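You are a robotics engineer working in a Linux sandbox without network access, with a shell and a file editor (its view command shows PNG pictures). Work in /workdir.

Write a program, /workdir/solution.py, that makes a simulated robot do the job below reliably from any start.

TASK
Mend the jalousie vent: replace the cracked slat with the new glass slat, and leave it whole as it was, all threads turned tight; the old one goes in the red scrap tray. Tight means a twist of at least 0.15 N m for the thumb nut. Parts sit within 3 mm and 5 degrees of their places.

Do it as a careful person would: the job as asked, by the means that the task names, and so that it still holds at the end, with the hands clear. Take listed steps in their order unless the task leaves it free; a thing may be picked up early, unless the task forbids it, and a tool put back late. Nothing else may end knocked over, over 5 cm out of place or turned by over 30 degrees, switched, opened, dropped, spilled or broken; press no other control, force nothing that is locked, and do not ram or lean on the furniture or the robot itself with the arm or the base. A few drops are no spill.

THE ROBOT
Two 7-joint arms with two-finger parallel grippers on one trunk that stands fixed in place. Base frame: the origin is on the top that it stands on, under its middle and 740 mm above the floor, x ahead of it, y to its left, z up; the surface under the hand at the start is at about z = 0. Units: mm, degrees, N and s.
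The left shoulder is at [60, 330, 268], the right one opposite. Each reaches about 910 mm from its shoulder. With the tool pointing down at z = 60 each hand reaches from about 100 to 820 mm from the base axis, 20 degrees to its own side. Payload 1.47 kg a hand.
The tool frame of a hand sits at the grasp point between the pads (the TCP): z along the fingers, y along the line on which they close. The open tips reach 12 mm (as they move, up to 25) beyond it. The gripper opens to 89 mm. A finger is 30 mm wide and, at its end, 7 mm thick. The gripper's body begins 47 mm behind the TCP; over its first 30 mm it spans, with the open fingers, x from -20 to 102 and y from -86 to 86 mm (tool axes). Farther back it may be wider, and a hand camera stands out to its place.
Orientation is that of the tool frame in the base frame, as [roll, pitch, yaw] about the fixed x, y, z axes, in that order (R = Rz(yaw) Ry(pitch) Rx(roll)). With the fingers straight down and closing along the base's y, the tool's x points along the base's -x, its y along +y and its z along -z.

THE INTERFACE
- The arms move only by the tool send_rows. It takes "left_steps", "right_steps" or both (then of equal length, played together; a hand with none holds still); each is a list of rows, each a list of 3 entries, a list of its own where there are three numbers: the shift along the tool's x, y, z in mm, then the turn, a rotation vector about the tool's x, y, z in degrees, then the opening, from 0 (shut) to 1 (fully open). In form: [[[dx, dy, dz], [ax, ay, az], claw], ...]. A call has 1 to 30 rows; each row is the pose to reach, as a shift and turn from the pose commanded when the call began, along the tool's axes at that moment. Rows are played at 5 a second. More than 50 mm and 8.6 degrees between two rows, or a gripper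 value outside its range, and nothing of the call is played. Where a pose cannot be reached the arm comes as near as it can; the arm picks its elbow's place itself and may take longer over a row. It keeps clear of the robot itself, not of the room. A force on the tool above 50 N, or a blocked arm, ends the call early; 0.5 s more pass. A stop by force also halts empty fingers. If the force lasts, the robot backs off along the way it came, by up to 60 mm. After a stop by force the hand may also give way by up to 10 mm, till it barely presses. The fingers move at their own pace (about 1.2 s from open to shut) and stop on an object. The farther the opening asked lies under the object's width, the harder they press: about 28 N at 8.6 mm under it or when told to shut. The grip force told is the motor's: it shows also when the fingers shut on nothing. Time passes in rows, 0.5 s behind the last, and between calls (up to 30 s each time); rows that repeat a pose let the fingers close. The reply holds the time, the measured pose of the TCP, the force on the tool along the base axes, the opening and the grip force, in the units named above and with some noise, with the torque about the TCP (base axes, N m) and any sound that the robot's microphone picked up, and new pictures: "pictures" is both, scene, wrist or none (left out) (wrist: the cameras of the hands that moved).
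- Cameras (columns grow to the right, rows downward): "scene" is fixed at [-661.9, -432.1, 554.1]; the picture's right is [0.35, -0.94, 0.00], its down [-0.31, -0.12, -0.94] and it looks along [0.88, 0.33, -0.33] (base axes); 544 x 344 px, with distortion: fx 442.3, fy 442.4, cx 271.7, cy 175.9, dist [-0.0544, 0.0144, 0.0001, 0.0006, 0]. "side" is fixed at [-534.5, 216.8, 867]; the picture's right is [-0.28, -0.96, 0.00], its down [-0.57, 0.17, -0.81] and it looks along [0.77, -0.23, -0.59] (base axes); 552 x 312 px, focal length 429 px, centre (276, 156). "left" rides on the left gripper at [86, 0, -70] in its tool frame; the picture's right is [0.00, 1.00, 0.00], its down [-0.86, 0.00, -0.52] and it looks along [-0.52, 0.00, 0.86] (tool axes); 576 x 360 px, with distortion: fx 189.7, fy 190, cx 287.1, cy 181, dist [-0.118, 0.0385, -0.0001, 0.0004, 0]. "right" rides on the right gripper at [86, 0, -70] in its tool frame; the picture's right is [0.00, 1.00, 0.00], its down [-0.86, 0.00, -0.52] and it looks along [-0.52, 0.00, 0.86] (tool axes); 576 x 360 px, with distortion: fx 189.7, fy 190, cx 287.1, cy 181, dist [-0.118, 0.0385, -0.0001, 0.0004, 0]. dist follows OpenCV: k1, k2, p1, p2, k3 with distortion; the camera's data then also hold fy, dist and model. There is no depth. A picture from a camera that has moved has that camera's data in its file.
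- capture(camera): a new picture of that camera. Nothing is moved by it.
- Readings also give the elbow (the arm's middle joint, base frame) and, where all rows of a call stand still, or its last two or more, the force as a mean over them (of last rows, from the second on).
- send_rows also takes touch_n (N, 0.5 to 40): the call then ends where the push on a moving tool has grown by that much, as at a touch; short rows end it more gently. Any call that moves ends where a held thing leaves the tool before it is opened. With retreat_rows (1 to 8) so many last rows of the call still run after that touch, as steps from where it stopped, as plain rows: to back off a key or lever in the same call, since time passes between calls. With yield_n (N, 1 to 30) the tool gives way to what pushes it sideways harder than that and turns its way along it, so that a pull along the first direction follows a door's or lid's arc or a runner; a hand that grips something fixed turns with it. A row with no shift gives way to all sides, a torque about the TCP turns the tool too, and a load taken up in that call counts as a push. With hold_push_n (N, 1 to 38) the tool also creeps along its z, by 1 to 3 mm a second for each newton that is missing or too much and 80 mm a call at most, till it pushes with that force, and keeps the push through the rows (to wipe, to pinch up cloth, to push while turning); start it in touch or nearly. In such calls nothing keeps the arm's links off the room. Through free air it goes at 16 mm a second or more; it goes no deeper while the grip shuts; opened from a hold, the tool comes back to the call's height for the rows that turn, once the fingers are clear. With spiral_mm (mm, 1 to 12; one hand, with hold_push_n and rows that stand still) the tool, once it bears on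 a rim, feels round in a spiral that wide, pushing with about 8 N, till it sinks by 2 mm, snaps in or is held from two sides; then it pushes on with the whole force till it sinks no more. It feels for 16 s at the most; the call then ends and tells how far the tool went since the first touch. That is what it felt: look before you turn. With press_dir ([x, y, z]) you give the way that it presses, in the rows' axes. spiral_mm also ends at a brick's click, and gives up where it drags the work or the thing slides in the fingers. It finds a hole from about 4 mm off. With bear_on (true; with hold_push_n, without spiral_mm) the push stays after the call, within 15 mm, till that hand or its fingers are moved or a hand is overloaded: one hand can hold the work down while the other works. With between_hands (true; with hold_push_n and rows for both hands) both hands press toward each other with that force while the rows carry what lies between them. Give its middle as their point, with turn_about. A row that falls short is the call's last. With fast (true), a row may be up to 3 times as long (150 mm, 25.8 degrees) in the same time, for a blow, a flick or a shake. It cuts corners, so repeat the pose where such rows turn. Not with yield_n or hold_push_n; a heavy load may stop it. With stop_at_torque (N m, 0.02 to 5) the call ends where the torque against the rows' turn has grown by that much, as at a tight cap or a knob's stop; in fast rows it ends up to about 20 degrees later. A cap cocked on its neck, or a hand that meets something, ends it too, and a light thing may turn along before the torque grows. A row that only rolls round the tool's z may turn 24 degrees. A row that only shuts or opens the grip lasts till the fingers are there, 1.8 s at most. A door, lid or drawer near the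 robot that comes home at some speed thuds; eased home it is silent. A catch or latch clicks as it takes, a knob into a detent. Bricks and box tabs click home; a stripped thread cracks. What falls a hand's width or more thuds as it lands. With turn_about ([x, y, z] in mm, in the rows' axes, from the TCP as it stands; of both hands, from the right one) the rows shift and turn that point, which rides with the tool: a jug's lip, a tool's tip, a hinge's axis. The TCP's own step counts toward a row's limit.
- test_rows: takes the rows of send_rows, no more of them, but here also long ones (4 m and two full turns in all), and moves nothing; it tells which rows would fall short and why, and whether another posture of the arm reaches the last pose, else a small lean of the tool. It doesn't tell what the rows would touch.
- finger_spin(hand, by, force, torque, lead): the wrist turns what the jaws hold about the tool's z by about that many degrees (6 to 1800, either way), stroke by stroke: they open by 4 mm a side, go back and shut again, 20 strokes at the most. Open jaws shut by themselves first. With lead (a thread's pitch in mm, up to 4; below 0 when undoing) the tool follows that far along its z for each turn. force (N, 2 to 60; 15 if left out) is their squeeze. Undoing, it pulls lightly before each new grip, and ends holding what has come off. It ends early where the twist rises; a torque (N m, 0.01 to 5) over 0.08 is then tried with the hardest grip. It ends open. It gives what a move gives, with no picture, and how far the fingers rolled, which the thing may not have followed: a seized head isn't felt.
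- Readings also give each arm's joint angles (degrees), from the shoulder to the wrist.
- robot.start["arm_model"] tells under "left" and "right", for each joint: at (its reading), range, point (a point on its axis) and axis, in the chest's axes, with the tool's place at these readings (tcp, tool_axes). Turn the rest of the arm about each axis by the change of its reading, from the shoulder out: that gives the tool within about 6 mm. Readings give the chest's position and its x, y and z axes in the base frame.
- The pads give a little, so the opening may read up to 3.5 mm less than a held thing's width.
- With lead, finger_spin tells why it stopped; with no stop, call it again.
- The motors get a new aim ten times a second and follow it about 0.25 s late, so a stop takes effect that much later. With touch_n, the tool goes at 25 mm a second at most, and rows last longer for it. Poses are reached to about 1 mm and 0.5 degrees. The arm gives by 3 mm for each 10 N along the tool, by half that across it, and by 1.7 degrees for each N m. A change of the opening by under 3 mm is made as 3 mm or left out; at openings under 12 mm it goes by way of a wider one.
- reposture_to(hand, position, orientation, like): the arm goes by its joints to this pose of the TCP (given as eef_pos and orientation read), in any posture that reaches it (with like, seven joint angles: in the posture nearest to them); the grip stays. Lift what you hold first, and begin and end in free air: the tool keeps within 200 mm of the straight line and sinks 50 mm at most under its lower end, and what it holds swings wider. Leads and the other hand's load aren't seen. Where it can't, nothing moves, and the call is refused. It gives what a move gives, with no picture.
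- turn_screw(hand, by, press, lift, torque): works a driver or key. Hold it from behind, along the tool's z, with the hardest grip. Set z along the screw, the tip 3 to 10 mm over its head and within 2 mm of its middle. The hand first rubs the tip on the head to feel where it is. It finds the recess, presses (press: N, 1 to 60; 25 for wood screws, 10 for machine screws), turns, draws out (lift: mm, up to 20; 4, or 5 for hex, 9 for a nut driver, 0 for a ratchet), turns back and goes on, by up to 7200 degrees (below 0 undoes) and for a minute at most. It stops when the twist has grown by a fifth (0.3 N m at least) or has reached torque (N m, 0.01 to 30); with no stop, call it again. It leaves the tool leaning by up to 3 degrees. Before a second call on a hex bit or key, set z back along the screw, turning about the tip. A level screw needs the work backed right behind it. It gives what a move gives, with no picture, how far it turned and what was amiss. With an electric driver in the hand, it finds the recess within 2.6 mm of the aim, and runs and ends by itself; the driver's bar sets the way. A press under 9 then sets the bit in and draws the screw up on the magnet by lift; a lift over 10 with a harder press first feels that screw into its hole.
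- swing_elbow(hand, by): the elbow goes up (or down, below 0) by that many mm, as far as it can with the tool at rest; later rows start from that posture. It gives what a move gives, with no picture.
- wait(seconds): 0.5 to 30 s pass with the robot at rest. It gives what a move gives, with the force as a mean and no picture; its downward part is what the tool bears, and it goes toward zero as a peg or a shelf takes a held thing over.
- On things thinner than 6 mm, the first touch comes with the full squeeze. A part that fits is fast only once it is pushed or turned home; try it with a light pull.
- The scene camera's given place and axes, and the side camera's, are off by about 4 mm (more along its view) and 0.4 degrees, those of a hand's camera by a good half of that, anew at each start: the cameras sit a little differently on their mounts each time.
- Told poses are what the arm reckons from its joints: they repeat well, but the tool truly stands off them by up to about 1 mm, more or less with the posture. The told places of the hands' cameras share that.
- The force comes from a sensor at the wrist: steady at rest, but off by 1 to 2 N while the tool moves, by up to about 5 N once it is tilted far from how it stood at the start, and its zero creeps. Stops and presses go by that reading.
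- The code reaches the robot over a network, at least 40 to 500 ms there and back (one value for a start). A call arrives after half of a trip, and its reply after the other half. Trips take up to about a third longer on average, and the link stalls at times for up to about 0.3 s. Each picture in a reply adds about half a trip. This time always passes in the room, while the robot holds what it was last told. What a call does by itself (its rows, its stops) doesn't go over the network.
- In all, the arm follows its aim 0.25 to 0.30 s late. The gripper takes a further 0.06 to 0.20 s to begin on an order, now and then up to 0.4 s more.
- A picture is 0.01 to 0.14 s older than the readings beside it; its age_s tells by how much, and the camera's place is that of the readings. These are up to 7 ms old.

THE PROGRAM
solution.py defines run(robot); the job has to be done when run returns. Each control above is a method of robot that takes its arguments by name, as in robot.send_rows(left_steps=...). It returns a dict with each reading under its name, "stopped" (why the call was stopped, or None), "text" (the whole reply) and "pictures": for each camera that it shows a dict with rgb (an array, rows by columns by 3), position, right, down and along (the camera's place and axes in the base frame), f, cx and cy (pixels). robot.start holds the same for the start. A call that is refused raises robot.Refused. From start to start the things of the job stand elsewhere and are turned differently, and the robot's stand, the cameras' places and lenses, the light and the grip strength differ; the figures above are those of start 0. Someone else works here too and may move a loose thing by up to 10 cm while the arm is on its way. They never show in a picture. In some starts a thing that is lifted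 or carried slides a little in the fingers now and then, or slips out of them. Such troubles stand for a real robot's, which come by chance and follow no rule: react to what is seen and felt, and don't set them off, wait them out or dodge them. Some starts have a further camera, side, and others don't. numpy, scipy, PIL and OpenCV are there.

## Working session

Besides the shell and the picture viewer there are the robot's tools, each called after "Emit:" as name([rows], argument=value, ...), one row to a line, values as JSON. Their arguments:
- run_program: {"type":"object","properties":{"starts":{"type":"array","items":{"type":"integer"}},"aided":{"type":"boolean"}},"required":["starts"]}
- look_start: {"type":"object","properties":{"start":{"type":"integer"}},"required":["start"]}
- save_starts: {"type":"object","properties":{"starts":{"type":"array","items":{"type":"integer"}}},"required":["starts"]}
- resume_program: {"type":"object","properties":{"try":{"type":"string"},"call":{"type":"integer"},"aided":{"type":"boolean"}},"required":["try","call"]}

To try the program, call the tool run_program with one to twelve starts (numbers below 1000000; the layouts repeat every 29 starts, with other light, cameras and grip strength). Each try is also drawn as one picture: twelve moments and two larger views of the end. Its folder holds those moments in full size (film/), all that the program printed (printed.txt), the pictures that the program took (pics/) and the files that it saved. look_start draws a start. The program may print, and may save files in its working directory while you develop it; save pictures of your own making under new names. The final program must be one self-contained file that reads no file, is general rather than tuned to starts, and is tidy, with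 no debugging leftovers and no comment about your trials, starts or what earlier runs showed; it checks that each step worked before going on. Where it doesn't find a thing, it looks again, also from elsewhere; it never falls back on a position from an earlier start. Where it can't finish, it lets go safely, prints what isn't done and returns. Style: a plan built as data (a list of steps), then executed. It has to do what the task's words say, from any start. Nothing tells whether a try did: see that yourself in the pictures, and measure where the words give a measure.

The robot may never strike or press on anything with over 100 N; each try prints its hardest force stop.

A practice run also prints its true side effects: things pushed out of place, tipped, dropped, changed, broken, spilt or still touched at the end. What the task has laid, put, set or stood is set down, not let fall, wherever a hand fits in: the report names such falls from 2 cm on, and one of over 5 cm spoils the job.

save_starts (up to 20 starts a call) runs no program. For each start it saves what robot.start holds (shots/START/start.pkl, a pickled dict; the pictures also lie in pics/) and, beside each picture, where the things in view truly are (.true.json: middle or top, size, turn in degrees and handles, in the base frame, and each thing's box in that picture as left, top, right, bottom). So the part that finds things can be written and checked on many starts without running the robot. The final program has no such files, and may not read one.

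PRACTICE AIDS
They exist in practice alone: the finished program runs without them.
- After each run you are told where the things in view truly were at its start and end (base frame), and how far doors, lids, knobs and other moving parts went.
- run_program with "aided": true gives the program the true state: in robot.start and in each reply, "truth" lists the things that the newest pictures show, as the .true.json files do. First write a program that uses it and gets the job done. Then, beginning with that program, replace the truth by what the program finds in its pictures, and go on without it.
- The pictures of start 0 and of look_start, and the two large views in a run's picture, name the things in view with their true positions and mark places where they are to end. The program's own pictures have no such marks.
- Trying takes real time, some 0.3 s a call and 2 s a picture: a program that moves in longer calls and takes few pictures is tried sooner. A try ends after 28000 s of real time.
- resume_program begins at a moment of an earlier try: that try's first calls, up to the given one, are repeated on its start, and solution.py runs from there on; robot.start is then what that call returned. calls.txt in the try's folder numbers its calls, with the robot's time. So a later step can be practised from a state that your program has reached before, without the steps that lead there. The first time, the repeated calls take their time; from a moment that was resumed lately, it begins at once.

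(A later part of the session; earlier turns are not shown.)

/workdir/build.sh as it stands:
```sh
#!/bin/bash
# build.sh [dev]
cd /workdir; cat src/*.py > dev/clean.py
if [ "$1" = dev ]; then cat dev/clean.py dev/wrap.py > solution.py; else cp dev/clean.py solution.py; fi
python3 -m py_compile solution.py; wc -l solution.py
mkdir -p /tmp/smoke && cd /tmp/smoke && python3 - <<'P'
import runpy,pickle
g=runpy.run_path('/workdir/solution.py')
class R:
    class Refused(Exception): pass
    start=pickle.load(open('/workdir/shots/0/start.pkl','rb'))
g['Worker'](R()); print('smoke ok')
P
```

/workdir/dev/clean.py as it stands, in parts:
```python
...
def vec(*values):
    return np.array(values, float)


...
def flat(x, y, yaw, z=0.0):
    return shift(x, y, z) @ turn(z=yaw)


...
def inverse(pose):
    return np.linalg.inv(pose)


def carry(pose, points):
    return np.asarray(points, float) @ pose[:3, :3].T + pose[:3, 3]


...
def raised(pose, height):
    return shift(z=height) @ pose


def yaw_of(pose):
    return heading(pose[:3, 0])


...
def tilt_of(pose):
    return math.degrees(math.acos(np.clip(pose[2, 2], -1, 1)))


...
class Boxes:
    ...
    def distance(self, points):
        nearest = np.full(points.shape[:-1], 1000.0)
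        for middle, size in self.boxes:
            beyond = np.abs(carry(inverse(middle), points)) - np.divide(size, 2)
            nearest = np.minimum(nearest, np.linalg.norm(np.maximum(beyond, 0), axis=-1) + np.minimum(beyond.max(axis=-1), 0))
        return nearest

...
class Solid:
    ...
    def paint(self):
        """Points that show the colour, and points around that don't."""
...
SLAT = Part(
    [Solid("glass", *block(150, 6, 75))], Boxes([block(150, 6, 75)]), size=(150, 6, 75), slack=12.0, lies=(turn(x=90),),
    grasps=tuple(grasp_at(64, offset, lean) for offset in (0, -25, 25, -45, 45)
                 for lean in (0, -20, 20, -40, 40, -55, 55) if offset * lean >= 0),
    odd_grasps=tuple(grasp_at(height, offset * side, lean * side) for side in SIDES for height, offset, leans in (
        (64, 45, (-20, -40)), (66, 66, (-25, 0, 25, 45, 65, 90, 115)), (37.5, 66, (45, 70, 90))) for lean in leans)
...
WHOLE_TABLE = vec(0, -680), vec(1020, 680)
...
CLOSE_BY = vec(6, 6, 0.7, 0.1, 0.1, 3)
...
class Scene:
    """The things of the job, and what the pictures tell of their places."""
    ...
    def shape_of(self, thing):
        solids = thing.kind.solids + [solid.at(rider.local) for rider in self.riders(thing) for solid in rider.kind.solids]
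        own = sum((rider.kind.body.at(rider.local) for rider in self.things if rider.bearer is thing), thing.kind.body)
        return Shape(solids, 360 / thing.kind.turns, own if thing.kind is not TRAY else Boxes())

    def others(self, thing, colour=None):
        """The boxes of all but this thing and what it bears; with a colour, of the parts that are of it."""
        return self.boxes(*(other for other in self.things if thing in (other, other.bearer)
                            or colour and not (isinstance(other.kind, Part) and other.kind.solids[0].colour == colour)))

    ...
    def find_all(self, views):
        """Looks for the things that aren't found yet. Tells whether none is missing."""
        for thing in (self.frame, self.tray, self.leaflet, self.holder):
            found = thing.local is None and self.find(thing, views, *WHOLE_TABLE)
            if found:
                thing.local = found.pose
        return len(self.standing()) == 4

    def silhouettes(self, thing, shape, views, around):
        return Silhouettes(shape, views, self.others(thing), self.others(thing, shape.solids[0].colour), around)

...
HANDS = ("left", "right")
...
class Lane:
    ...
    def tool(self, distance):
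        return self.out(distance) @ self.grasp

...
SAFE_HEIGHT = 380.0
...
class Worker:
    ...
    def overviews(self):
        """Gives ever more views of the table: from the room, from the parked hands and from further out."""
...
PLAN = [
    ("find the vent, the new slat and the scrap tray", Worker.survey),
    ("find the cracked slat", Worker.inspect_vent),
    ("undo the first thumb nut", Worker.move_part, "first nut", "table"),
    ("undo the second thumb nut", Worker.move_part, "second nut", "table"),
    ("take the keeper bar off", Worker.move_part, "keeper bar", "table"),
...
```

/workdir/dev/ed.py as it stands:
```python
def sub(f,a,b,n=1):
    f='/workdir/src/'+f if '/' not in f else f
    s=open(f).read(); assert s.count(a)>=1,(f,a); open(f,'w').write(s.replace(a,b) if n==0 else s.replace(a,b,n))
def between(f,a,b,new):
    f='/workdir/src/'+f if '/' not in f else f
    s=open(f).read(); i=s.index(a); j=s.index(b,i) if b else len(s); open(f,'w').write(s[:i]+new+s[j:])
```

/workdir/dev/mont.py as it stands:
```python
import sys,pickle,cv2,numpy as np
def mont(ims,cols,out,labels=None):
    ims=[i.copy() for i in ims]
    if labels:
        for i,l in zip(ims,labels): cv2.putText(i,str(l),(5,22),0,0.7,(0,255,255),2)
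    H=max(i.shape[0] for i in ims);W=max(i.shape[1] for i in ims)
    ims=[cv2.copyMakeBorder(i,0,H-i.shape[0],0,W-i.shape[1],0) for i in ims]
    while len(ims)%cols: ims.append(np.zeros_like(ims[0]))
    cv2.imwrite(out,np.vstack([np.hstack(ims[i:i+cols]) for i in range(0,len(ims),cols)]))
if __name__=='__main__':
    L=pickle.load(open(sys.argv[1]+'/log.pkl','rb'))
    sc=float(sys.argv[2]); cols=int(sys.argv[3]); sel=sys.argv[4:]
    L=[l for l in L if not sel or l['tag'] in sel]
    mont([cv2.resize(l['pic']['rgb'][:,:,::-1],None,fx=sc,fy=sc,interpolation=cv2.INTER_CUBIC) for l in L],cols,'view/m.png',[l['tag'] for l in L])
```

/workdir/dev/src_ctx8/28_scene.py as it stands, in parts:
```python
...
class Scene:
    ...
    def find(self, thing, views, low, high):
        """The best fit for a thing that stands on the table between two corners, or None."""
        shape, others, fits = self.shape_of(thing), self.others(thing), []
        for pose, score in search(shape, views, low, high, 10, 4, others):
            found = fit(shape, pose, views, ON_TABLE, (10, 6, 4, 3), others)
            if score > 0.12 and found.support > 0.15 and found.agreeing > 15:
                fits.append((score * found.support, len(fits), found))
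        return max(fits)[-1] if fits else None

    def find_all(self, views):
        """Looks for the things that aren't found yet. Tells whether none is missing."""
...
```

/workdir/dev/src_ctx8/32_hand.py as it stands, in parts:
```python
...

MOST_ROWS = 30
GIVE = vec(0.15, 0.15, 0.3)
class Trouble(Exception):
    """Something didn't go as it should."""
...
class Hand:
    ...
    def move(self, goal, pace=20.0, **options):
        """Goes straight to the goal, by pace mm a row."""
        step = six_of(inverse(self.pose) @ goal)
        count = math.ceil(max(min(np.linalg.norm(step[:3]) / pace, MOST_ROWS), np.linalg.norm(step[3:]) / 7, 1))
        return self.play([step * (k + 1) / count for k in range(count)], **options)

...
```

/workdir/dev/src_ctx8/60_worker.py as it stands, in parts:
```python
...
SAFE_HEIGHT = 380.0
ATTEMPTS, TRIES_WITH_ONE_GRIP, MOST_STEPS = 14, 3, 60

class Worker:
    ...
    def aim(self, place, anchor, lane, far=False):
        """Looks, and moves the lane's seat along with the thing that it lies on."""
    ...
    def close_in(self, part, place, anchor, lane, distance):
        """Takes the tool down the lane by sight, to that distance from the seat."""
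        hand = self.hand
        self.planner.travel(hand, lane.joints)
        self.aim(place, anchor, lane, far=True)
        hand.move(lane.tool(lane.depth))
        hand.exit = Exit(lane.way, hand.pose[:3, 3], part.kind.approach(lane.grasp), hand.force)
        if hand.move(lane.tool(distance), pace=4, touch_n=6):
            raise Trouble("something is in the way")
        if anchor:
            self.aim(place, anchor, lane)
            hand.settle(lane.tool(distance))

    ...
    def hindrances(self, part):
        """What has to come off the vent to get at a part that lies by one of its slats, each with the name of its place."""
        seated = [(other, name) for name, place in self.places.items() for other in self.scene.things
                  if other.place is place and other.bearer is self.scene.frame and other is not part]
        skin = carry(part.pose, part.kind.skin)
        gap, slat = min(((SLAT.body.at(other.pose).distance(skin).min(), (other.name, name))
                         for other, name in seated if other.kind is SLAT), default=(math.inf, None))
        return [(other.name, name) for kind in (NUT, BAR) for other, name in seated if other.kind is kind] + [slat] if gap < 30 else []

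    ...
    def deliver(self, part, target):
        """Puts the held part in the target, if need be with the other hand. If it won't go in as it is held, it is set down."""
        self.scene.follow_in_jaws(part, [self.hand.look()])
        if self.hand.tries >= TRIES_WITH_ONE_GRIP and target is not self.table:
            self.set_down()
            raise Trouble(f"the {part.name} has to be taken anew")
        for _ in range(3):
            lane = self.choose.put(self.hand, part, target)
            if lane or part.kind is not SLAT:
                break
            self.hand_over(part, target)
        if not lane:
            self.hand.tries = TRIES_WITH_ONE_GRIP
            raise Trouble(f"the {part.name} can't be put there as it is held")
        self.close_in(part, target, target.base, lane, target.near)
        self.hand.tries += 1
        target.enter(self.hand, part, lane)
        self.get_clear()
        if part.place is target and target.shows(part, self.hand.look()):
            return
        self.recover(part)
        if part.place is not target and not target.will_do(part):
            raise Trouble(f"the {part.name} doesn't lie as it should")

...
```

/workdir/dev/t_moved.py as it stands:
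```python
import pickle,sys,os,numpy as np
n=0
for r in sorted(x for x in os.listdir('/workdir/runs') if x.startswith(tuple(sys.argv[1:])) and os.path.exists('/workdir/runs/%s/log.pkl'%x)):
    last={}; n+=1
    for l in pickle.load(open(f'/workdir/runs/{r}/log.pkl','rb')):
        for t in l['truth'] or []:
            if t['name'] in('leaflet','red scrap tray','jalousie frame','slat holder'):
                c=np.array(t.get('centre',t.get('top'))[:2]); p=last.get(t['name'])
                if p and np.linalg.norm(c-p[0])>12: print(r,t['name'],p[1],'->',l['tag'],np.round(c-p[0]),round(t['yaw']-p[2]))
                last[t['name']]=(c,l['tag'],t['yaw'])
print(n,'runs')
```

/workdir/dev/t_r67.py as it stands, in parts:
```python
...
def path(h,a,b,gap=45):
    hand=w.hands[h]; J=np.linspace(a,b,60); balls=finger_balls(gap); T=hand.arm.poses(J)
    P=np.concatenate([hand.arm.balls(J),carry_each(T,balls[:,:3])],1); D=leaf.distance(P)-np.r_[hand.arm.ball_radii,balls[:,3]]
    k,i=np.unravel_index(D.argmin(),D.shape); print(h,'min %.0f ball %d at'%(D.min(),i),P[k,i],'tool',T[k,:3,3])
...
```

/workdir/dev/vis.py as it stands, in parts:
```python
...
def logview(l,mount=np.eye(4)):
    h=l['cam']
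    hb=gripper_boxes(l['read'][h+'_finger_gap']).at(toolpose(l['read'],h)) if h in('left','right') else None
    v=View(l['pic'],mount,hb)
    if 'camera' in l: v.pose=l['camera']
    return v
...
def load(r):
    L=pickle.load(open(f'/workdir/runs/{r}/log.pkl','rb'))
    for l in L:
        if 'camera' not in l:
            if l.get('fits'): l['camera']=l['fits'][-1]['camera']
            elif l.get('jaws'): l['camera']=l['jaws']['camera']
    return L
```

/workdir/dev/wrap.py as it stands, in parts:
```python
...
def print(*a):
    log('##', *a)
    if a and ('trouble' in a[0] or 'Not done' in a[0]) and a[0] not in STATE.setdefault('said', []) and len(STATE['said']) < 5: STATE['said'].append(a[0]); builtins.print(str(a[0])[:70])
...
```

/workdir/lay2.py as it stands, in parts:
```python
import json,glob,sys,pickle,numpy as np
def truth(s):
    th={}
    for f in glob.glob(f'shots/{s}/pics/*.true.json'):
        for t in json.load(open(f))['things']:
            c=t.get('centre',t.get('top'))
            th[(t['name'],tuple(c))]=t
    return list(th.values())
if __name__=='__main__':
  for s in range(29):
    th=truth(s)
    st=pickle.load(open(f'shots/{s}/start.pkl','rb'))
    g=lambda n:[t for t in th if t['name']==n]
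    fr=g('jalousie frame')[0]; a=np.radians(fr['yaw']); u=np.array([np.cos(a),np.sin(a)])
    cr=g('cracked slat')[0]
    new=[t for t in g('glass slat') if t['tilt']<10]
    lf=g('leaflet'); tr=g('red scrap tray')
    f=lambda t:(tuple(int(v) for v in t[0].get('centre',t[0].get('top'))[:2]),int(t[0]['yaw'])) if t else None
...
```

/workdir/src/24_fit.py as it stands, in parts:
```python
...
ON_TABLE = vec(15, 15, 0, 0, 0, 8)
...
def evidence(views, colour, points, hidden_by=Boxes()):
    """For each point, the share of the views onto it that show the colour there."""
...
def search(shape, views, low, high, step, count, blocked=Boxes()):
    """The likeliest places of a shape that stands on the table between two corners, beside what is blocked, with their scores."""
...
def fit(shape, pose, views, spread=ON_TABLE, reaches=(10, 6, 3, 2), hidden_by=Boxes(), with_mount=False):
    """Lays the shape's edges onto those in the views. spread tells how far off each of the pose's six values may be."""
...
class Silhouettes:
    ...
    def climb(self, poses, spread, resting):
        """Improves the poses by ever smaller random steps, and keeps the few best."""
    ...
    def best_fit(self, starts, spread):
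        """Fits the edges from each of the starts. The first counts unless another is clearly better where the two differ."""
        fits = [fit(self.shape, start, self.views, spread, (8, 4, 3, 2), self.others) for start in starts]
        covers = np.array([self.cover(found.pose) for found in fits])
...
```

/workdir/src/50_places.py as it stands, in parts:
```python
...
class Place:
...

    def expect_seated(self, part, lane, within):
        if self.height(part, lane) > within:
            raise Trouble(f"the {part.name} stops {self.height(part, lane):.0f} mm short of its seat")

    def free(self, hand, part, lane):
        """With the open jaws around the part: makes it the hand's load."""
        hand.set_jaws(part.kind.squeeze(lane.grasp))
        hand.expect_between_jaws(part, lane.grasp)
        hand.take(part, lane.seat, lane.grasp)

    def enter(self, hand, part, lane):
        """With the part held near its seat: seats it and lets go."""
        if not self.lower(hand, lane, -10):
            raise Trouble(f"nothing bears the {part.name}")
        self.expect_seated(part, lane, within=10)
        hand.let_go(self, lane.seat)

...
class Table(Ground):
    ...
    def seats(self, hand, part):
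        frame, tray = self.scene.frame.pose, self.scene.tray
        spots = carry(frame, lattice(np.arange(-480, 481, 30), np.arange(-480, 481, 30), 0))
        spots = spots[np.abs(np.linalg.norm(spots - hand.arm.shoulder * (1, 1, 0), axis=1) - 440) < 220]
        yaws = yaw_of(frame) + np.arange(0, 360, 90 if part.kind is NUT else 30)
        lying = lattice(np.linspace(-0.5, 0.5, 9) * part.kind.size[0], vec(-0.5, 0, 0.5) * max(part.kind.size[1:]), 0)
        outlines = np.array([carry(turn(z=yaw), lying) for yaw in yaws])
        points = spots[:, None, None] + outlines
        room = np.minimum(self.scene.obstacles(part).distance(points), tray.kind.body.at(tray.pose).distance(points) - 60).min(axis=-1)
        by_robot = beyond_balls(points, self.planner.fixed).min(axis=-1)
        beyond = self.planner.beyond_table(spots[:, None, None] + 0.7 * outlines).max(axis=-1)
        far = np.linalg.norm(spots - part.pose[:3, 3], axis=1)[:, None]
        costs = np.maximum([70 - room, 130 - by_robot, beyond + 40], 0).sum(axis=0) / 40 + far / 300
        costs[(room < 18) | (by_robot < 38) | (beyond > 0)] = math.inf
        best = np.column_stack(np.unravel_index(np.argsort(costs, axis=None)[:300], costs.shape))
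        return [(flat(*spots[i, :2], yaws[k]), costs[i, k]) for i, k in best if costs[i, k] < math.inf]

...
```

View /workdir/view/m.png

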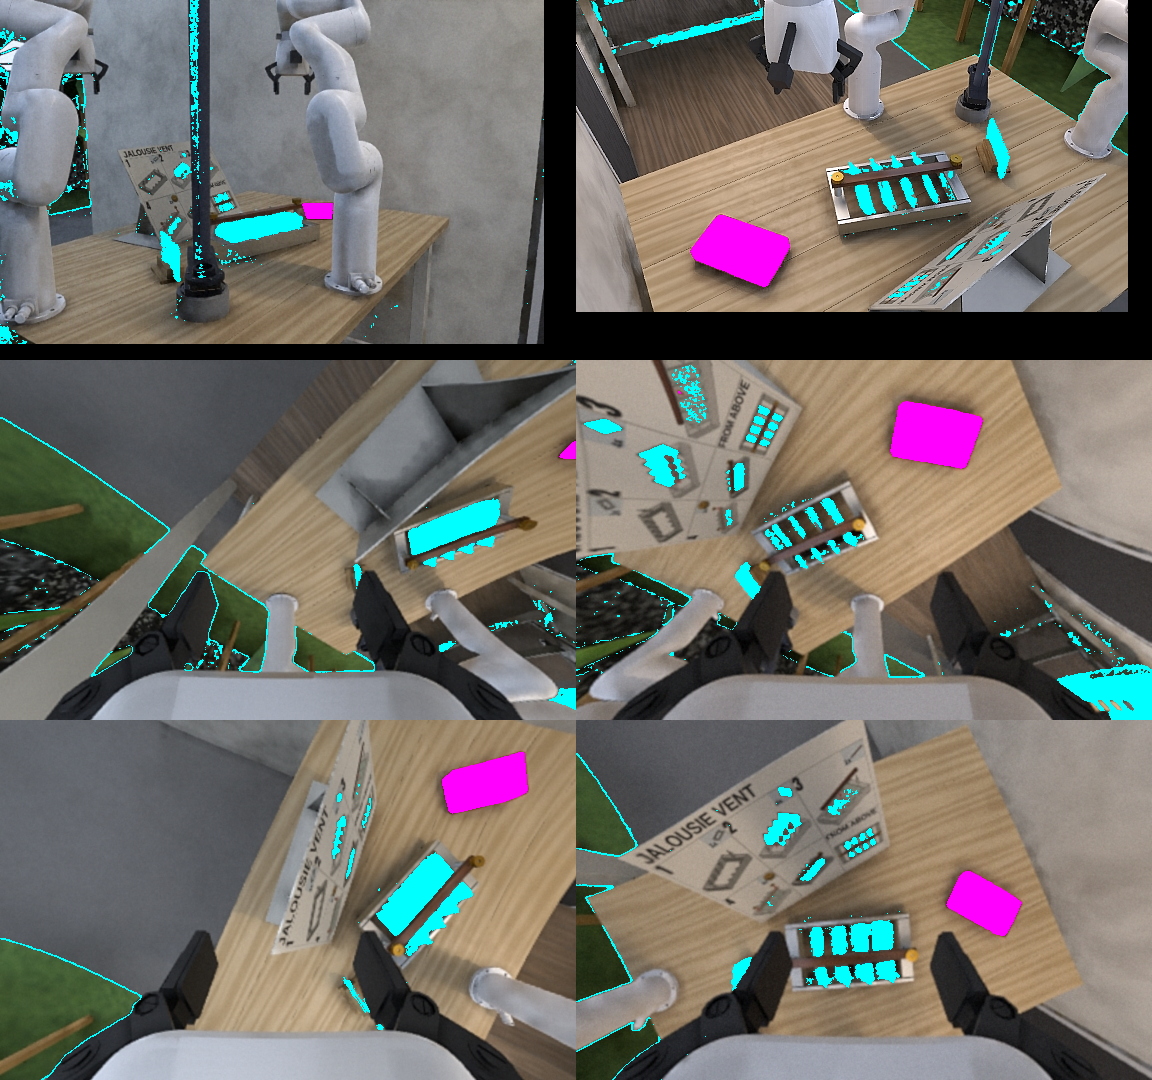

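```bash
cd /workdir && cat > /tmp/t52b.py <<'P'
import sys; sys.path.insert(0,'/workdir/dev')
from vis import *
for r in sys.argv[1:]:
    L=load(r); last=None
    for l in L[:60]:
        o=[(t['name'][:10],t.get('centre',t.get('top')),t['yaw']) for t in l['truth'] or [] if t['name'] in ('slat holder','red scrap tray') or t['name']=='glass slat' and t['tilt']<10]
        o=[x for x in o if x[0]!='slat holde']
        print(r,l['tag'],l['cam'],o) if int(l['tag'])<8 else None
    print([ (n,np.round(loc[:2,3]),round(yaw_of(loc))) for n,loc,b in L[12]['things'][:4] if loc is not None])
P
python3 /tmp/t52b.py 021_start52 017_start62 2>&1 | cut -c1-200; grep -n -m12 -E "^##|found|find" runs/021_start52/log.txt | cut -c1-160
```

```text
021_start52 6 scene [('glass slat', [196.0, 65.0, 48.0], -75.0), ('red scrap ', [636.0, -478.0, 4.0], -8.0)]
021_start52 7 side [('glass slat', [196.0, 65.0, 48.0], -75.0), ('red scrap ', [636.0, -478.0, 4.0], -8.0)]
Traceback (most recent call last):
  File "/tmp/t52b.py", line 9, in <module>
    print([ (n,np.round(loc[:2,3]),round(yaw_of(loc))) for n,loc,b in L[12]['things'][:4] if loc is not None])
                                                                      ~~~~~^^^^^^^^^^
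KeyError: 'things'
1:## find the vent, the new slat and the scrap tray
11:   find@14 vent [394.3 -172.6 0.0 -64.7] s0.42 n2064 err[4.3 2.4 -0.7] tilt0/0
12:   find@14 scrap tray [638.9 -476.5 0.0 172.2] s0.55 n469 
13:   find@14 leaflet [596.0 30.2 0.0 -39.0] s0.40 n947 err[2.0 1.2 -0.0] tilt0/0
14:   find@14 slat holder [198.3 66.1 0.0 105.6] s0.33 n92 
15:## find the cracked slat
33:## undo the first thumb nut
34:   find@37 leaflet [593.3 29.2 0.0 -38.8] s0.29 n423 err[-0.7 0.2 0.2] tilt0/0
87:## undo the second thumb nut
88:   find@91 leaflet [590.6 26.0 0.0 -39.0] s0.30 n373 err[-3.4 -3.0 0.0] tilt0/0
132:##   trouble: the second nut slipped out of the fingers
135:   find@139 leaflet [589.8 26.6 0.0 -38.9] s0.34 n373 err[-4.2 -2.4 0.1] tilt0/0
```

```bash
cd /workdir && cat > /tmp/t52c.py <<'P'
import sys; sys.path.insert(0,'/workdir/dev')
from vis import *
r='021_start52'
L=load(r); room=sum(l['cam'] not in HANDS for l in L[:3]); sc=Scene(); V=[logview(l) for l in L[:room+4]]
for l in L[:8]: print(l['tag'],l['cam'],[(t['centre'],t['yaw']) for t in l['truth'] or [] if t['name']=='glass slat' and t['tilt']<10])
sc.find_all(V)
th=sc.holder; shape=sc.shape_of(th)
print(search(shape,V,vec(170,40),vec(230,100),10,2)[0][0][:2,3], search(shape,V,vec(170,40),vec(230,100),10,2)[0][1])
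for P in (flat(196,65,105),flat(120,53,89)):
    ins,out=shape.solids[0].paint()
    print([ (round(evidence([v],'glass',carry(P,ins)).mean(),2), round(evidence([v],'glass',carry(P,out)).mean(),2)) for v in V])
print(sc.others(th).distance(vec(196,65,8)[None]))
P
python3 /tmp/t52c.py
```

```text
6 scene [([196.0, 65.0, 48.0], -75.0)]
7 side [([196.0, 65.0, 48.0], -75.0)]
8 left [([196.0, 65.0, 48.0], -75.0)]
9 right [([196.0, 65.0, 48.0], -75.0)]
11 left [([196.0, 65.0, 48.0], -75.0)]
14 right [([196.0, 65.0, 48.0], -75.0)]
19 right [([196.0, 65.0, 48.0], -75.0)]
21 right [([196.0, 65.0, 48.0], -75.0)]
[190.  60.] 0.5858727693557739
[(np.float64(0.89), np.float64(0.23)), (np.float64(0.93), np.float64(0.3)), (np.float64(0.19), np.float64(0.25)), (np.float64(0.29), np.float64(0.01)), (np.float64(0.5), np.float64(0.36)), (np.float64(0.0), np.float64(0.0))]
[(np.float64(0.81), np.float64(0.51)), (np.float64(0.63), np.float64(0.31)), (np.float64(0.0), np.float64(0.04)), (np.float64(0.0), np.float64(0.0)), (np.float64(0.03), np.float64(0.06)), (np.float64(0.0), np.float64(0.0))]
[139.61]
```

```bash
cd /workdir && sed -n 110,190p src/24_fit.py; grep -n "def logview" -A10 dev/vis.py
```

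```text
        weights = np.concatenate([match[3] for match in matches])
        for tolerance in reach * vec(0.6, 0.3, 0.2, 0.2):
            miss = misses(scaled)
            slopes = np.column_stack([(misses(scaled + 1e-4 * axis) - miss) / 1e-4 for axis in np.eye(len(scaled))])
            trust = weights / (1 + (miss / tolerance) ** 2) ** 2
            normal = slopes.T @ (slopes * trust[:, None]) + np.eye(len(scaled))
            scaled = scaled - np.linalg.solve(normal, slopes.T @ (miss * trust) + scaled)
    agreeing = float(np.sum(weights * (np.abs(misses(scaled)) < 0.5 * reaches[-1])))
    return Fit(*unpack(scaled), agreeing, agreeing / max(len(weights), 1))


class Silhouettes:
    """Rates poses of a shape by how well it fills what shows its colour in the views, unless its lookalikes explain that."""

    def __init__(self, shape, views, others, lookalikes, around):
        self.points, self.normals = (np.concatenate(rows) for rows in zip(*(solid.faces() for solid in shape.solids)))
        self.shape, self.views, self.others, self.around, self.layers = shape, views, others, around, []
        for view in views:
            eye, rays = view.pose[:3, 3], view.rays()
            shown = 2 * cv2.resize(view.maps[shape.solids[0].colour], rays.shape[1::-1], interpolation=cv2.INTER_AREA) - 1
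            depth = (others + view.hidden_by).entry(eye, rays)
            explained = lookalikes.entry(eye, rays, grown=2) < depth
            self.layers.append((view, rays, np.dstack([np.minimum(shown, 1 - explained), depth]).astype(np.float32)))

    def cover(self, pose):
        """For each pixel that the shape covers, its area in square mm: above 0 for the colour, below 0 for another."""
        areas = []
        for view, rays, layer in self.layers:
            eye, (shown, depth) = view.pose[:3, 3], np.moveaxis(layer, -1, 0)
            front = np.minimum(depth, self.shape.boxes.at(pose).entry(eye, rays))
            own = self.shape.own.at(pose).entry(eye, rays, grown=0)
            areas.append(shown * (own < np.minimum(front + 4, FAR)) * np.sum(np.square(eye - self.around)) * 4 / view.focal.prod())
        return np.concatenate(areas, axis=None) / len(self.views)

    def look_up(self, points):
        """For each view: the ways to its eye, and at each point 1 for the colour, -1 for another, 0 if it can't tell."""
        for view, _, layer in self.layers:
            ways = view.pose[:3, 3] - points
            far = np.linalg.norm(ways, axis=-1)
            pixels, seen = view.project(points)
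            shown, depth = np.moveaxis(sample(layer, pixels / 2 - 0.25), -1, 0)
            scale = np.sum(np.square(view.pose[:3, 3] - self.around)) / far ** 3
            yield ways * scale[..., None], shown * (seen & (far < depth + 3))

    def rate(self, poses):
        """For many poses at once, roughly what their covers add up to."""
        normals = self.normals @ poses[:, :3, :3].transpose(0, 2, 1)
        return np.mean([np.sum(np.maximum(np.sum(normals * ways, axis=-1), 0) * shown, axis=1)
                        for ways, shown in self.look_up(carry_each(poses, self.points))], axis=0)

    def clearance(self, poses):
        """For each pose, how far it floats over the table and the other things; below 0 where it sinks in."""
        points = carry_each(poses, self.points)
        return np.minimum(self.others.distance(points), points[..., 2]).min(axis=1)

    def climb(self, poses, spread, resting):
        """Improves the poses by ever smaller random steps, and keeps the few best."""
        def score(poses):
            unlikely = np.maximum(np.abs(self.clearance(poses) - 0.5) - 1.5, 0) / 8 if resting else 0
            return self.rate(poses) * (0.5 + 0.5 / (1 + unlikely ** 2))

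        random, scores, rounds = np.random.default_rng(0), score(poses), 40 if resting else 16
        for scale, count in zip(np.geomspace(1, 0.1, rounds), np.geomspace(120 if resting else 20, 3, rounds)):
            best = np.argsort(-scores)[:round(count)]
            steps = random.normal(size=(len(best), 8 + int(60 / count), 6)) * spread * scale
            steps *= (random.random(steps.shape) < 0.5) * (np.arange(steps.shape[1]) > 0)[:, None]
            trials = poses[best, None] @ nudges(steps.reshape(-1, 6)).reshape(len(best), -1, 4, 4)
            scores = score(trials.reshape(-1, 4, 4)).reshape(len(best), -1)
            poses, scores = trials[np.arange(len(best)), scores.argmax(axis=1)], scores.max(axis=1)
        return list(poses)

    def best_fit(self, starts, spread):
        """Fits the edges from each of the starts. The first counts unless another is clearly better where the two differ."""
        fits = [fit(self.shape, start, self.views, spread, (8, 4, 3, 2), self.others) for start in starts]
        covers = np.array([self.cover(found.pose) for found in fits])
        gains = np.sum(covers - covers[0] - 0.4 * np.abs(covers - covers[0]), axis=1) - 20 * (np.arange(len(fits)) > 0)
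        found, cover = fits[np.argmax(gains)], covers[np.argmax(gains)]
        return dataclasses.replace(found, area=cover.sum(), fill=cover.sum() / (np.abs(cover).sum() + 1))
10:def logview(l,mount=np.eye(4)):
11-    h=l['cam']
12-    hb=gripper_boxes(l['read'][h+'_finger_gap']).at(toolpose(l['read'],h)) if h in('left','right') else None
13-    v=View(l['pic'],mount,hb)
14-    if 'camera' in l: v.pose=l['camera']
15-    return v
16-def draw(v,items,mount=np.eye(4),sc=2,reach=2,hb=Boxes()):
17-    im=cv2.resize(v.rgb[:,:,::-1].astype(np.uint8),None,fx=sc,fy=sc,interpolation=cv2.INTER_CUBIC)
18-    for shape,pose in items:
19-        pts,found,out,w=match_edges(shape,pose,v,v.pose@mount,hb,reach)
20-        px=v.project(carry(pose,pts),v.pose@mount)[0]
```

```bash
cd /workdir && python3 - <<'P'
import sys; sys.path.insert(0,'dev')
from ed import *
between('28_scene.py','        shape, others, fits = self.shape_of(thing), self.others(thing), []\n','        return max(fits)[-1] if fits else None','''        shape, others, fits = self.shape_of(thing), self.others(thing), []
        peaks = search(shape, views, low, high, 10, 4, others)
        for (pose, score), reaches in itertools.product(peaks, ((10, 6, 4, 3), (4, 3, 3))):
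            if score > max(0.12, peaks[0][1] / 2):
                found = fit(shape, pose, views, ON_TABLE, reaches, others)
                if found.support > 0.15 and found.agreeing > 15:
                    fits.append((score * found.support, len(fits), found))
''')
sub('60_worker.py','''        self.close_in(part, target, target.base, lane, target.near)
        self.hand.tries += 1
''','''        self.hand.tries += 1
        self.close_in(part, target, target.base, lane, target.near)
''')
sub('60_worker.py','''        if hand.move(lane.tool(distance), pace=4, touch_n=6):
            raise Trouble("something is in the way")
        if anchor:
            self.aim(place, anchor, lane)
''','''        touched = hand.move(lane.tool(distance), pace=4, touch_n=6)
        if anchor:
            if touched:
                raise Trouble("something is in the way")
            self.aim(place, anchor, lane)
''')
sub('50_places.py','''    def enter(self, hand, part, lane):
        if part.kind is SLAT or tilt_of(lane.seat) > 10 or lane.seat[2, 3] > 1:
''','''    def expect_seated(self, part, lane, within):
        """A part that has been hard to get rid of is left where it first touches."""
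        if part.bearer.tries <= TRIES_WITH_ONE_GRIP:
            super().expect_seated(part, lane, within)

    def enter(self, hand, part, lane):
        if part.kind is SLAT or tilt_of(lane.seat) > 10 or lane.seat[2, 3] > 1:
''')
sub('60_worker.py','ATTEMPTS, TRIES_WITH_ONE_GRIP, MOST_STEPS = 14, 3, 60','ATTEMPTS, MOST_STEPS = 14, 60')
sub('32_hand.py','MOST_ROWS = 30','MOST_ROWS, TRIES_WITH_ONE_GRIP = 30, 3')
sub('50_places.py','''        costs = np.maximum([70 - room, 130 - by_robot, beyond + 40], 0).sum(axis=0) / 40 + far / 300
''','''        cramped = 3 * (90 - room) if part.kind is SLAT else 70 - room
        costs = np.maximum([cramped, 130 - by_robot, beyond + 40], 0).sum(axis=0) / 40 + far / 300
''')
sub('60_worker.py','''        """What has to come off the vent to get at a part that lies by one of its slats, each with the name of its place."""
''','''        """What has to come off the vent to get at a part that lies in it by a slat, each with the name of its place."""
        if np.any(np.abs((inverse(self.scene.frame.pose) @ part.pose @ part.kind.middle)[:2, 3]) > (160, 90)):
            return []
''')
P
./build.sh; timeout 570 python3 dev/t_find.py 017 019 02 > /tmp/tfind.txt 2>&1; grep -c . /tmp/tfind.txt; grep -E "BAD|Err|NONE" /tmp/tfind.txt
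```

```text
1987 solution.py
smoke ok
45
017_start62 4/1 58/2 BAD red scrap tray 7/0 5/3
019_start97 2/0 3/0 3/0 16/1 BAD holder
021_start52 5/1 3/0 2/0 hold NONE
```

```bash
cd /workdir && cat > /tmp/t52d.py <<'P'
import sys; sys.path.insert(0,'/workdir/dev')
from vis import *
r='021_start52'
L=load(r); room=sum(l['cam'] not in HANDS for l in L[:3]); sc=Scene(); V=[logview(l) for l in L[:room+4]]
sc.find_all(V)
th=sc.holder; shape=sc.shape_of(th); others=sc.others(th)
pk=search(shape,V,*WHOLE_TABLE,10,4,others); print([(np.round(p[:2,3]),round(yaw_of(p)),round(s,2)) for p,s in pk])
for P in (flat(196,65,105),pk[0][0]):
    for re in ((10,6,4,3),(4,3,3)):
        f=fit(shape,P,V,ON_TABLE,re,others); print(np.round(f.pose[:2,3]),round(yaw_of(f.pose)),round(f.support,2),round(f.agreeing))
    s=sc.silhouettes(th,shape,V,P[:3,3]); 
    c=s.climb(np.array([P]*20),ON_TABLE,resting=False); f=s.best_fit(c,CLOSE_BY)
    print('sil',np.round(f.pose[:2,3]),round(yaw_of(f.pose)),round(f.support,2),round(f.agreeing),round(f.fill,2),round(f.area))
P
python3 /tmp/t52d.py
```

```text
[(array([130.,  50.]), 86, 0.65), (array([130.,  10.]), 166, 0.26), (array([410., 650.]), 43, 0.23), (array([290., 660.]), 50, 0.2)]
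[203.  68.] 106 0.34 96
[203.  67.] 105 0.36 112
sil [200.  63.] 109 0.31 86 0.74 1605
[120.  53.] 89 0.11 21
[126.  52.] 88 0.09 17
sil [201.  63.] 109 0.3 85 0.75 1704
```

```bash
cd /workdir && python3 - <<'P'
import sys; sys.path.insert(0,'dev')
from ed import *
between('28_scene.py','        for (pose, score), reaches in itertools.product(peaks','        return max(fits)[-1] if fits else None','''        for pose, score in (peak for peak in peaks if peak[1] > max(0.12, peaks[0][1] / 2)):
            if len(shape.solids) == 1:
                pose = self.silhouettes(thing, shape, views, pose[:3, 3]).climb(np.array([pose] * 20), ON_TABLE, resting=False)[0]
            found = fit(shape, pose, views, ON_TABLE, (10, 6, 4, 3), others)
            if found.support > 0.15 and found.agreeing > 15:
                fits.append((score * found.support, len(fits), found))
''')
P
./build.sh; timeout 570 python3 dev/t_find.py 017 019 02 > /tmp/tfind.txt 2>&1; grep -c . /tmp/tfind.txt; grep -E "BAD|Err|NONE" /tmp/tfind.txt; awk '{split($3,a,"/"); split($NF,b,"/"); if(a[1]>9||b[1]>9) print}' /tmp/tfind.txt
```

```text
1988 solution.py
smoke ok
45
017_start62 4/1 58/1 BAD red scrap tray 7/0 5/3
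019_start92 5/0 7/1 4/0 416/12 BAD holder
017_start62 4/1 58/1 BAD red scrap tray 7/0 5/3
019_start92 5/0 7/1 4/0 416/12 BAD holder
020_start20 2/0 5/1 1/0 10/1
```

```bash
cd /workdir && cat > /tmp/t52e.py <<'P'
import sys; sys.path.insert(0,'/workdir/dev')
from vis import *
from PIL import Image
for r,name in (('019_start92','slat holder'),('017_start62','scrap tray')):
    L=load(r); room=sum(l['cam'] not in HANDS for l in L[:3]); sc=Scene(); V=[logview(l) for l in L[:room+4]]
    sc.find_all(V); th=sc[name]; print(r,'found',np.round(th.pose[:2,3]),round(yaw_of(th.pose)),{str((t.get('centre',t.get('top')),t['yaw'])) for l in L[:14] for t in l['truth'] if t['name']==('red scrap tray' if 'tray' in name else 'glass slat') and t.get('tilt',0)<10})
    shape=sc.shape_of(th); others=sc.others(th)
    for P,s in search(shape,V,*WHOLE_TABLE,10,4,others):
        S=sc.silhouettes(th,shape,V,P[:3,3]); c=S.climb(np.array([P]*20),ON_TABLE,resting=False)
        f=fit(shape,c[0],V,ON_TABLE,(10,6,4,3),others); g=S.best_fit(c,CLOSE_BY)
        print('  ',np.round(P[:2,3]),round(yaw_of(P)),round(s,2),'->',np.round(f.pose[:2,3]),round(yaw_of(f.pose)),round(f.support,2),round(f.agreeing),'| sil',np.round(g.pose[:2,3]),round(g.support,2),round(g.agreeing),round(g.fill,2),round(g.area))
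W=Image.new('RGB',(1152,1080))
for k,v in enumerate(V[:6]):
    im=v.rgb.astype(np.uint8).copy(); im[v.maps['red']>0.5]=(255,0,255)
    W.paste(Image.fromarray(im),((k%2)*576,(k//2)*360))
W.resize((768,720)).save('/workdir/view/m.png')
P
python3 /tmp/t52e.py
```

```text
019_start92 found [  9. 482.] 40 {'([121.0, 81.0, 48.0], 28.0)'}
   [110.  80.] 22 0.38 -> [110.  64.] -6 0.09 17 | sil [106.  60.] 0.08 14 0.01 30
   [ 10. 480.] 36 0.3 -> [  9. 482.] 40 0.26 50 | sil [  9. 482.] 0.22 45 -0.59 -982
   [ 60. 420.] 36 0.24 -> [  9. 482.] 40 0.26 50 | sil [  9. 481.] 0.26 58 -0.56 -797
   [ 20. 500.] 72 0.24 -> [ 13. 600.] 59 0.02 2 | sil [  9. 600.] 0.0 0 -1.0 -821
017_start62 found [925. 177.] 7 {'([871.0, 157.0, 4.0], 6.0)'}
   [920. 230.] 101 0.37 -> [921. 173.] 156 0.18 68 | sil [941. 183.] 0.09 32 -0.19 -927
   [880. 180.] 0 0.37 -> [914. 173.] -20 0.19 70 | sil [928. 173.] 0.13 47 -0.16 -820
   [970. 190.] 11 0.35 -> [925. 177.] 7 0.24 96 | sil [918. 180.] 0.11 44 -0.18 -1092
   [920. 130.] 112 0.35 -> [917. 173.] 158 0.19 70 | sil [935. 184.] 0.1 36 -0.18 -850
```

View /workdir/view/m.png

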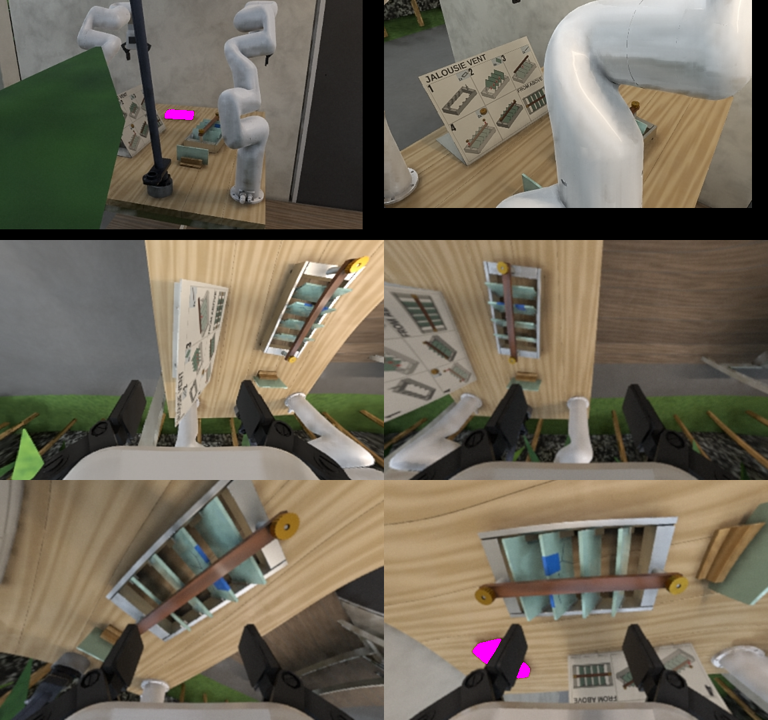

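```bash
cd /workdir && python3 - <<'P'
import sys; sys.path.insert(0,'dev')
from ed import *
between('28_scene.py','            if len(shape.solids) == 1:\n','        return max(fits)[-1] if fits else None','''            starts = [pose]
            if len(shape.solids) == 1:
                starts += self.silhouettes(thing, shape, views, pose[:3, 3]).climb(np.array(starts * 20), ON_TABLE, resting=False)[:1]
            for found in (fit(shape, start, views, ON_TABLE, (10, 6, 4, 3), others) for start in starts):
                if found.support > 0.15 and found.agreeing > 15:
                    fits.append((score * found.support, len(fits), found))
''')
P
./build.sh; timeout 570 python3 dev/t_find.py 017 019 02 > /tmp/tfind.txt 2>&1; grep -c . /tmp/tfind.txt; grep -E "BAD|Err|NONE" /tmp/tfind.txt; awk '{split($3,a,"/"); split($NF,b,"/"); if(a[1]>9||b[1]>9) print}' /tmp/tfind.txt; grep -n "def find_again" -A10 src/60_worker.py | head -0
```

```text
1989 solution.py
smoke ok
45
017_start62 4/1 58/2 BAD red scrap tray 7/0 5/3
017_start62 4/1 58/2 BAD red scrap tray 7/0 5/3
020_start20 2/0 5/1 1/0 10/1
```

```bash
cd /workdir && python3 dev/t_moved.py 017 018 019 020 2>&1 | grep -i leaf | cut -c1-200 | head -20; cat src/10_geometry.py | grep -E "^def |^class |^[A-Z]|\"\"\"" | cut -c1-150; sed -n 1,200p src/22_shapes.py | grep -E "def |^class " 
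```

```text
017_start59 leaflet 126 -> 131 [ 0. 16.] 2
017_start59 leaflet 131 -> 137 [-6. 33.] 3
017_start59 leaflet 153 -> 159 [ 5. 16.] -3
017_start62 leaflet 204 -> 223 [12. 23.] 6
017_start66 leaflet 405 -> 411 [-27. -48.] 2
018_start67 leaflet 85 -> 89 [ 9. 10.] 0
019_start90 leaflet 553 -> 578 [71. 90.] -29
020_start17 leaflet 170 -> 175 [58. 67.] -18
020_start17 leaflet 235 -> 239 [ 10. -12.] -1
020_start24 leaflet 160 -> 163 [ 0. 16.] 2
020_start24 leaflet 163 -> 167 [ 4. 20.] 4
020_start24 leaflet 167 -> 170 [38. 93.] -23
020_start27 leaflet 199 -> 204 [-12.  19.] -3
UP = np.array([0.0, 0.0, 1.0])
def vec(*values):
def unit(v):
def wrap(angle, period=360.0):
def heading(v):
def shift(x=0.0, y=0.0, z=0.0):
def turn(x=0.0, y=0.0, z=0.0):
    """The pose that turns by a rotation vector, in degrees."""
def flat(x, y, yaw, z=0.0):
def nudge(six):
def nudges(sixes):
def six_of(pose):
def inverse(pose):
def carry(pose, points):
def carry_each(poses, points):
def raised(pose, height):
def yaw_of(pose):
def levelled(pose):
def tilt_of(pose):
def apart(first, second):
    """The distance and the angle between two poses."""
def lattice(xs, ys, zs):
DOWN = turn(x=180)
class Boxes:
    def __init__(self, boxes=()):
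    def __add__(self, other):
    def at(self, pose):
    def distance(self, points):
    def entry(self, eye, ways, grown=-0.5):
    def hide(self, eye, points):
class Solid:
    def __init__(self, colour, middle, size, sides=4, top_only=False):
    def at(self, pose):
    def edges(self):
    def faces(self):
        def spread(length):
    def paint(self):
class Shape:
    def __init__(self, solids, period=360, boxes=Boxes()):
```

```bash
cd /workdir && cat dev/wrap.py | head -70 | cut -c1-220; cat > dev/trial.py <<'P'
def only_survey(w):
    for hand in w.hands.values(): hand.move(raised(hand.pose, max(SAFE_HEIGHT - hand.pose[2, 3], 0)))
    for views in w.overviews(): pass
PLAN[:] = [("survey", only_survey)]
P
./build.sh dev
```

```text
# ================= dev logging =================
import os, pickle, builtins, time, traceback
LOG = open('log.txt', 'w'); PICS = []; STATE = {'n': 0, 't': 0, 'truth': None}
def log(*a): builtins.print(*a, file=LOG, flush=True)
def print(*a):
    log('##', *a)
    if a and ('trouble' in a[0] or 'Not done' in a[0]) and a[0] not in STATE.setdefault('said', []) and len(STATE['said']) < 5: STATE['said'].append(a[0]); builtins.print(str(a[0])[:70])
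def r1(v, n=1): return '[' + ' '.join(('%%.%df' % n) % x for x in np.ravel(v)) + ']'
def p6(P): return r1(np.r_[P[:3, 3], yaw_of(P)])
class Spy:
    def __init__(s, robot): s.r = robot; s.start = robot.start; s.Refused = robot.Refused; s.last = dict(robot.start)
    def __getattr__(s, name):
        f = getattr(s.r, name)
        def call(**k):
            STATE['n'] += 1
            try: rep = f(**k)
            except s.Refused as e:
                log('%d REFUSED %s %s %s' % (STATE['n'], name, str(e)[:60], r1(k.get('like', []), 0))); raise
            if name == 'capture':
                cam = k['camera']; STATE['truth'] = rep.get('truth')
                PICS.append(dict(tag=str(STATE['n']), cam=cam, pic=rep['pictures'][cam], read={a: b for a, b in s.last.items() if a not in ('pictures', 'truth', 'arm_model')}, truth=rep.get('truth')))
                return rep
            s.last = rep
            h = k.get('hand') or ('left' if 'left_steps' in k else 'right'); rows = k.get(h + '_steps')
            opt = {a: b for a, b in k.items() if a not in (h + '_steps', 'position', 'orientation', 'like', 'hand')}
            what = '%dx%s%s' % (len(rows), r1(rows[-1][0]), r1(rows[-1][1], 0) if np.abs(rows[-1][1]).max() > .5 else '') if rows else 'REPOSE dq%.0f' % np.abs(np.subtract(k['like'], rep[h + '_joint angles'])).max()
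            odd = [l[:150] for l in rep['text'].split('\n') if any(w in l for w in ('reach', 'leant', 'sound', 'heard', 'thud', 'crack', 'click', 'went since'))]
            log('%d t%d %s %s %s-> %s F%s Mz%.2f g%.1f %s %s' % (STATE['n'], rep['time_s'], h[0], what, opt or '', r1(rep[h + '_eef_pos']), r1(rep[h + '_wrist_force']), rep[h + '_moment'][2], rep[h + '_finger_gap'], 'STO
            return rep
        return call
NAMES = {**{'slat %d' % k: 'glass slat' for k in range(1, 5)}, 'vent': 'jalousie frame', 'first nut': 'thumb nut', 'second nut': 'thumb nut', 'new slat': 'glass slat'}
def true_of(thing, pose):
    c = [t for t in STATE['truth'] or [] if t['name'] == NAMES.get(thing.name, thing.name) and 'centre' in t]
    if not c or pose is None: return ''
    mid = carry(pose, (0, 0, {NUT: 8, BAR: 6, SLAT: 37.5}.get(thing.kind, 0)))
    t = min(c, key=lambda t: np.linalg.norm(np.subtract(t['centre'], mid)))
    return 'err%s tilt%s/%.0f' % (r1(np.r_[mid - t['centre'], wrap(yaw_of(pose) - t['yaw'], 90) * (thing.kind is not NUT)][[0, 1, 2, 3] if isinstance(thing.kind, Part) else [0, 1, 3]]), t.get('tilt'), tilt_of(pose))
def state_of(sc): return [(t.name, None if t.local is None else t.local.copy(), getattr(t.bearer, 'name', None)) for t in sc.things]
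def patch(cls, name):
    def deco(f):
        real = getattr(cls, name); setattr(cls, name, lambda *a, **k: f(real, *a, **k))
    return deco
def quality():
    f = STATE['fit']; return 's%.2f n%d f%.2f a%d%s' % (f.support, f.agreeing, f.fill, f.area, '' if f.convincing else ' NO')
@patch(Silhouettes, 'best_fit')
def _(real, *a): STATE['fit'] = real(*a); return STATE['fit']
@patch(Scene, 'measure')
def _(real, sc, thing, pose, *a, **k):
    f = real(sc, thing, pose, *a, **k)
    if STATE.get('fit') is None or f.support > STATE['fit'].support or len(a[0]) > 1: STATE['fit'] = f
    if len(a[0]) > 1: log('   measure@%s %s %s %s' % (PICS[-1]['tag'], quality(), true_of(thing, f.pose), 'mount' + r1(six_of(f.mount), 2) if k.get('with_mount') else ''))
    return f
@patch(Hand, 'look')
def _(real, hand, *o):
    v = real(hand, *o); PICS[-1].update(camera=v.pose, things=state_of(STATE['w'].scene), tool=hand.pose); return v
@patch(Scene, 'follow')
def _(real, sc, thing, views, far=False):
    before, things, STATE['fit'] = thing.pose, state_of(sc), None; ok = real(sc, thing, views, far)
    log('   follow@%s %s%s d%s %s %s' % (PICS[-1]['tag'], thing.name, ' far' * far, r1(six_of(inverse(before) @ STATE['fit'].pose)[[0, 1, 2, 5]]), quality(), true_of(thing, STATE['fit'].pose)))
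    if len(views) == 1: PICS[-1].setdefault('fits', []).extend([dict(name=thing.name, start=before, pose=thing.pose, spread=CLOSE_BY, things=things)] * (1 + far))
    return ok
@patch(Scene, 'confirm')
def _(real, sc, part, view):
    f = real(sc, part, view)
    log('   confirm@%s %s d%s %s %s' % (PICS[-1]['tag'], part.name, r1(six_of(inverse(part.pose) @ f.pose)), quality(), true_of(part, f.pose)))
    PICS[-1].setdefault('fits', []).append(dict(name=part.name, start=part.pose, pose=f.pose, spread=IN_SEAT, things=state_of(sc)))
    return f
@patch(Scene, 'find')
2100 solution.py
smoke ok
```

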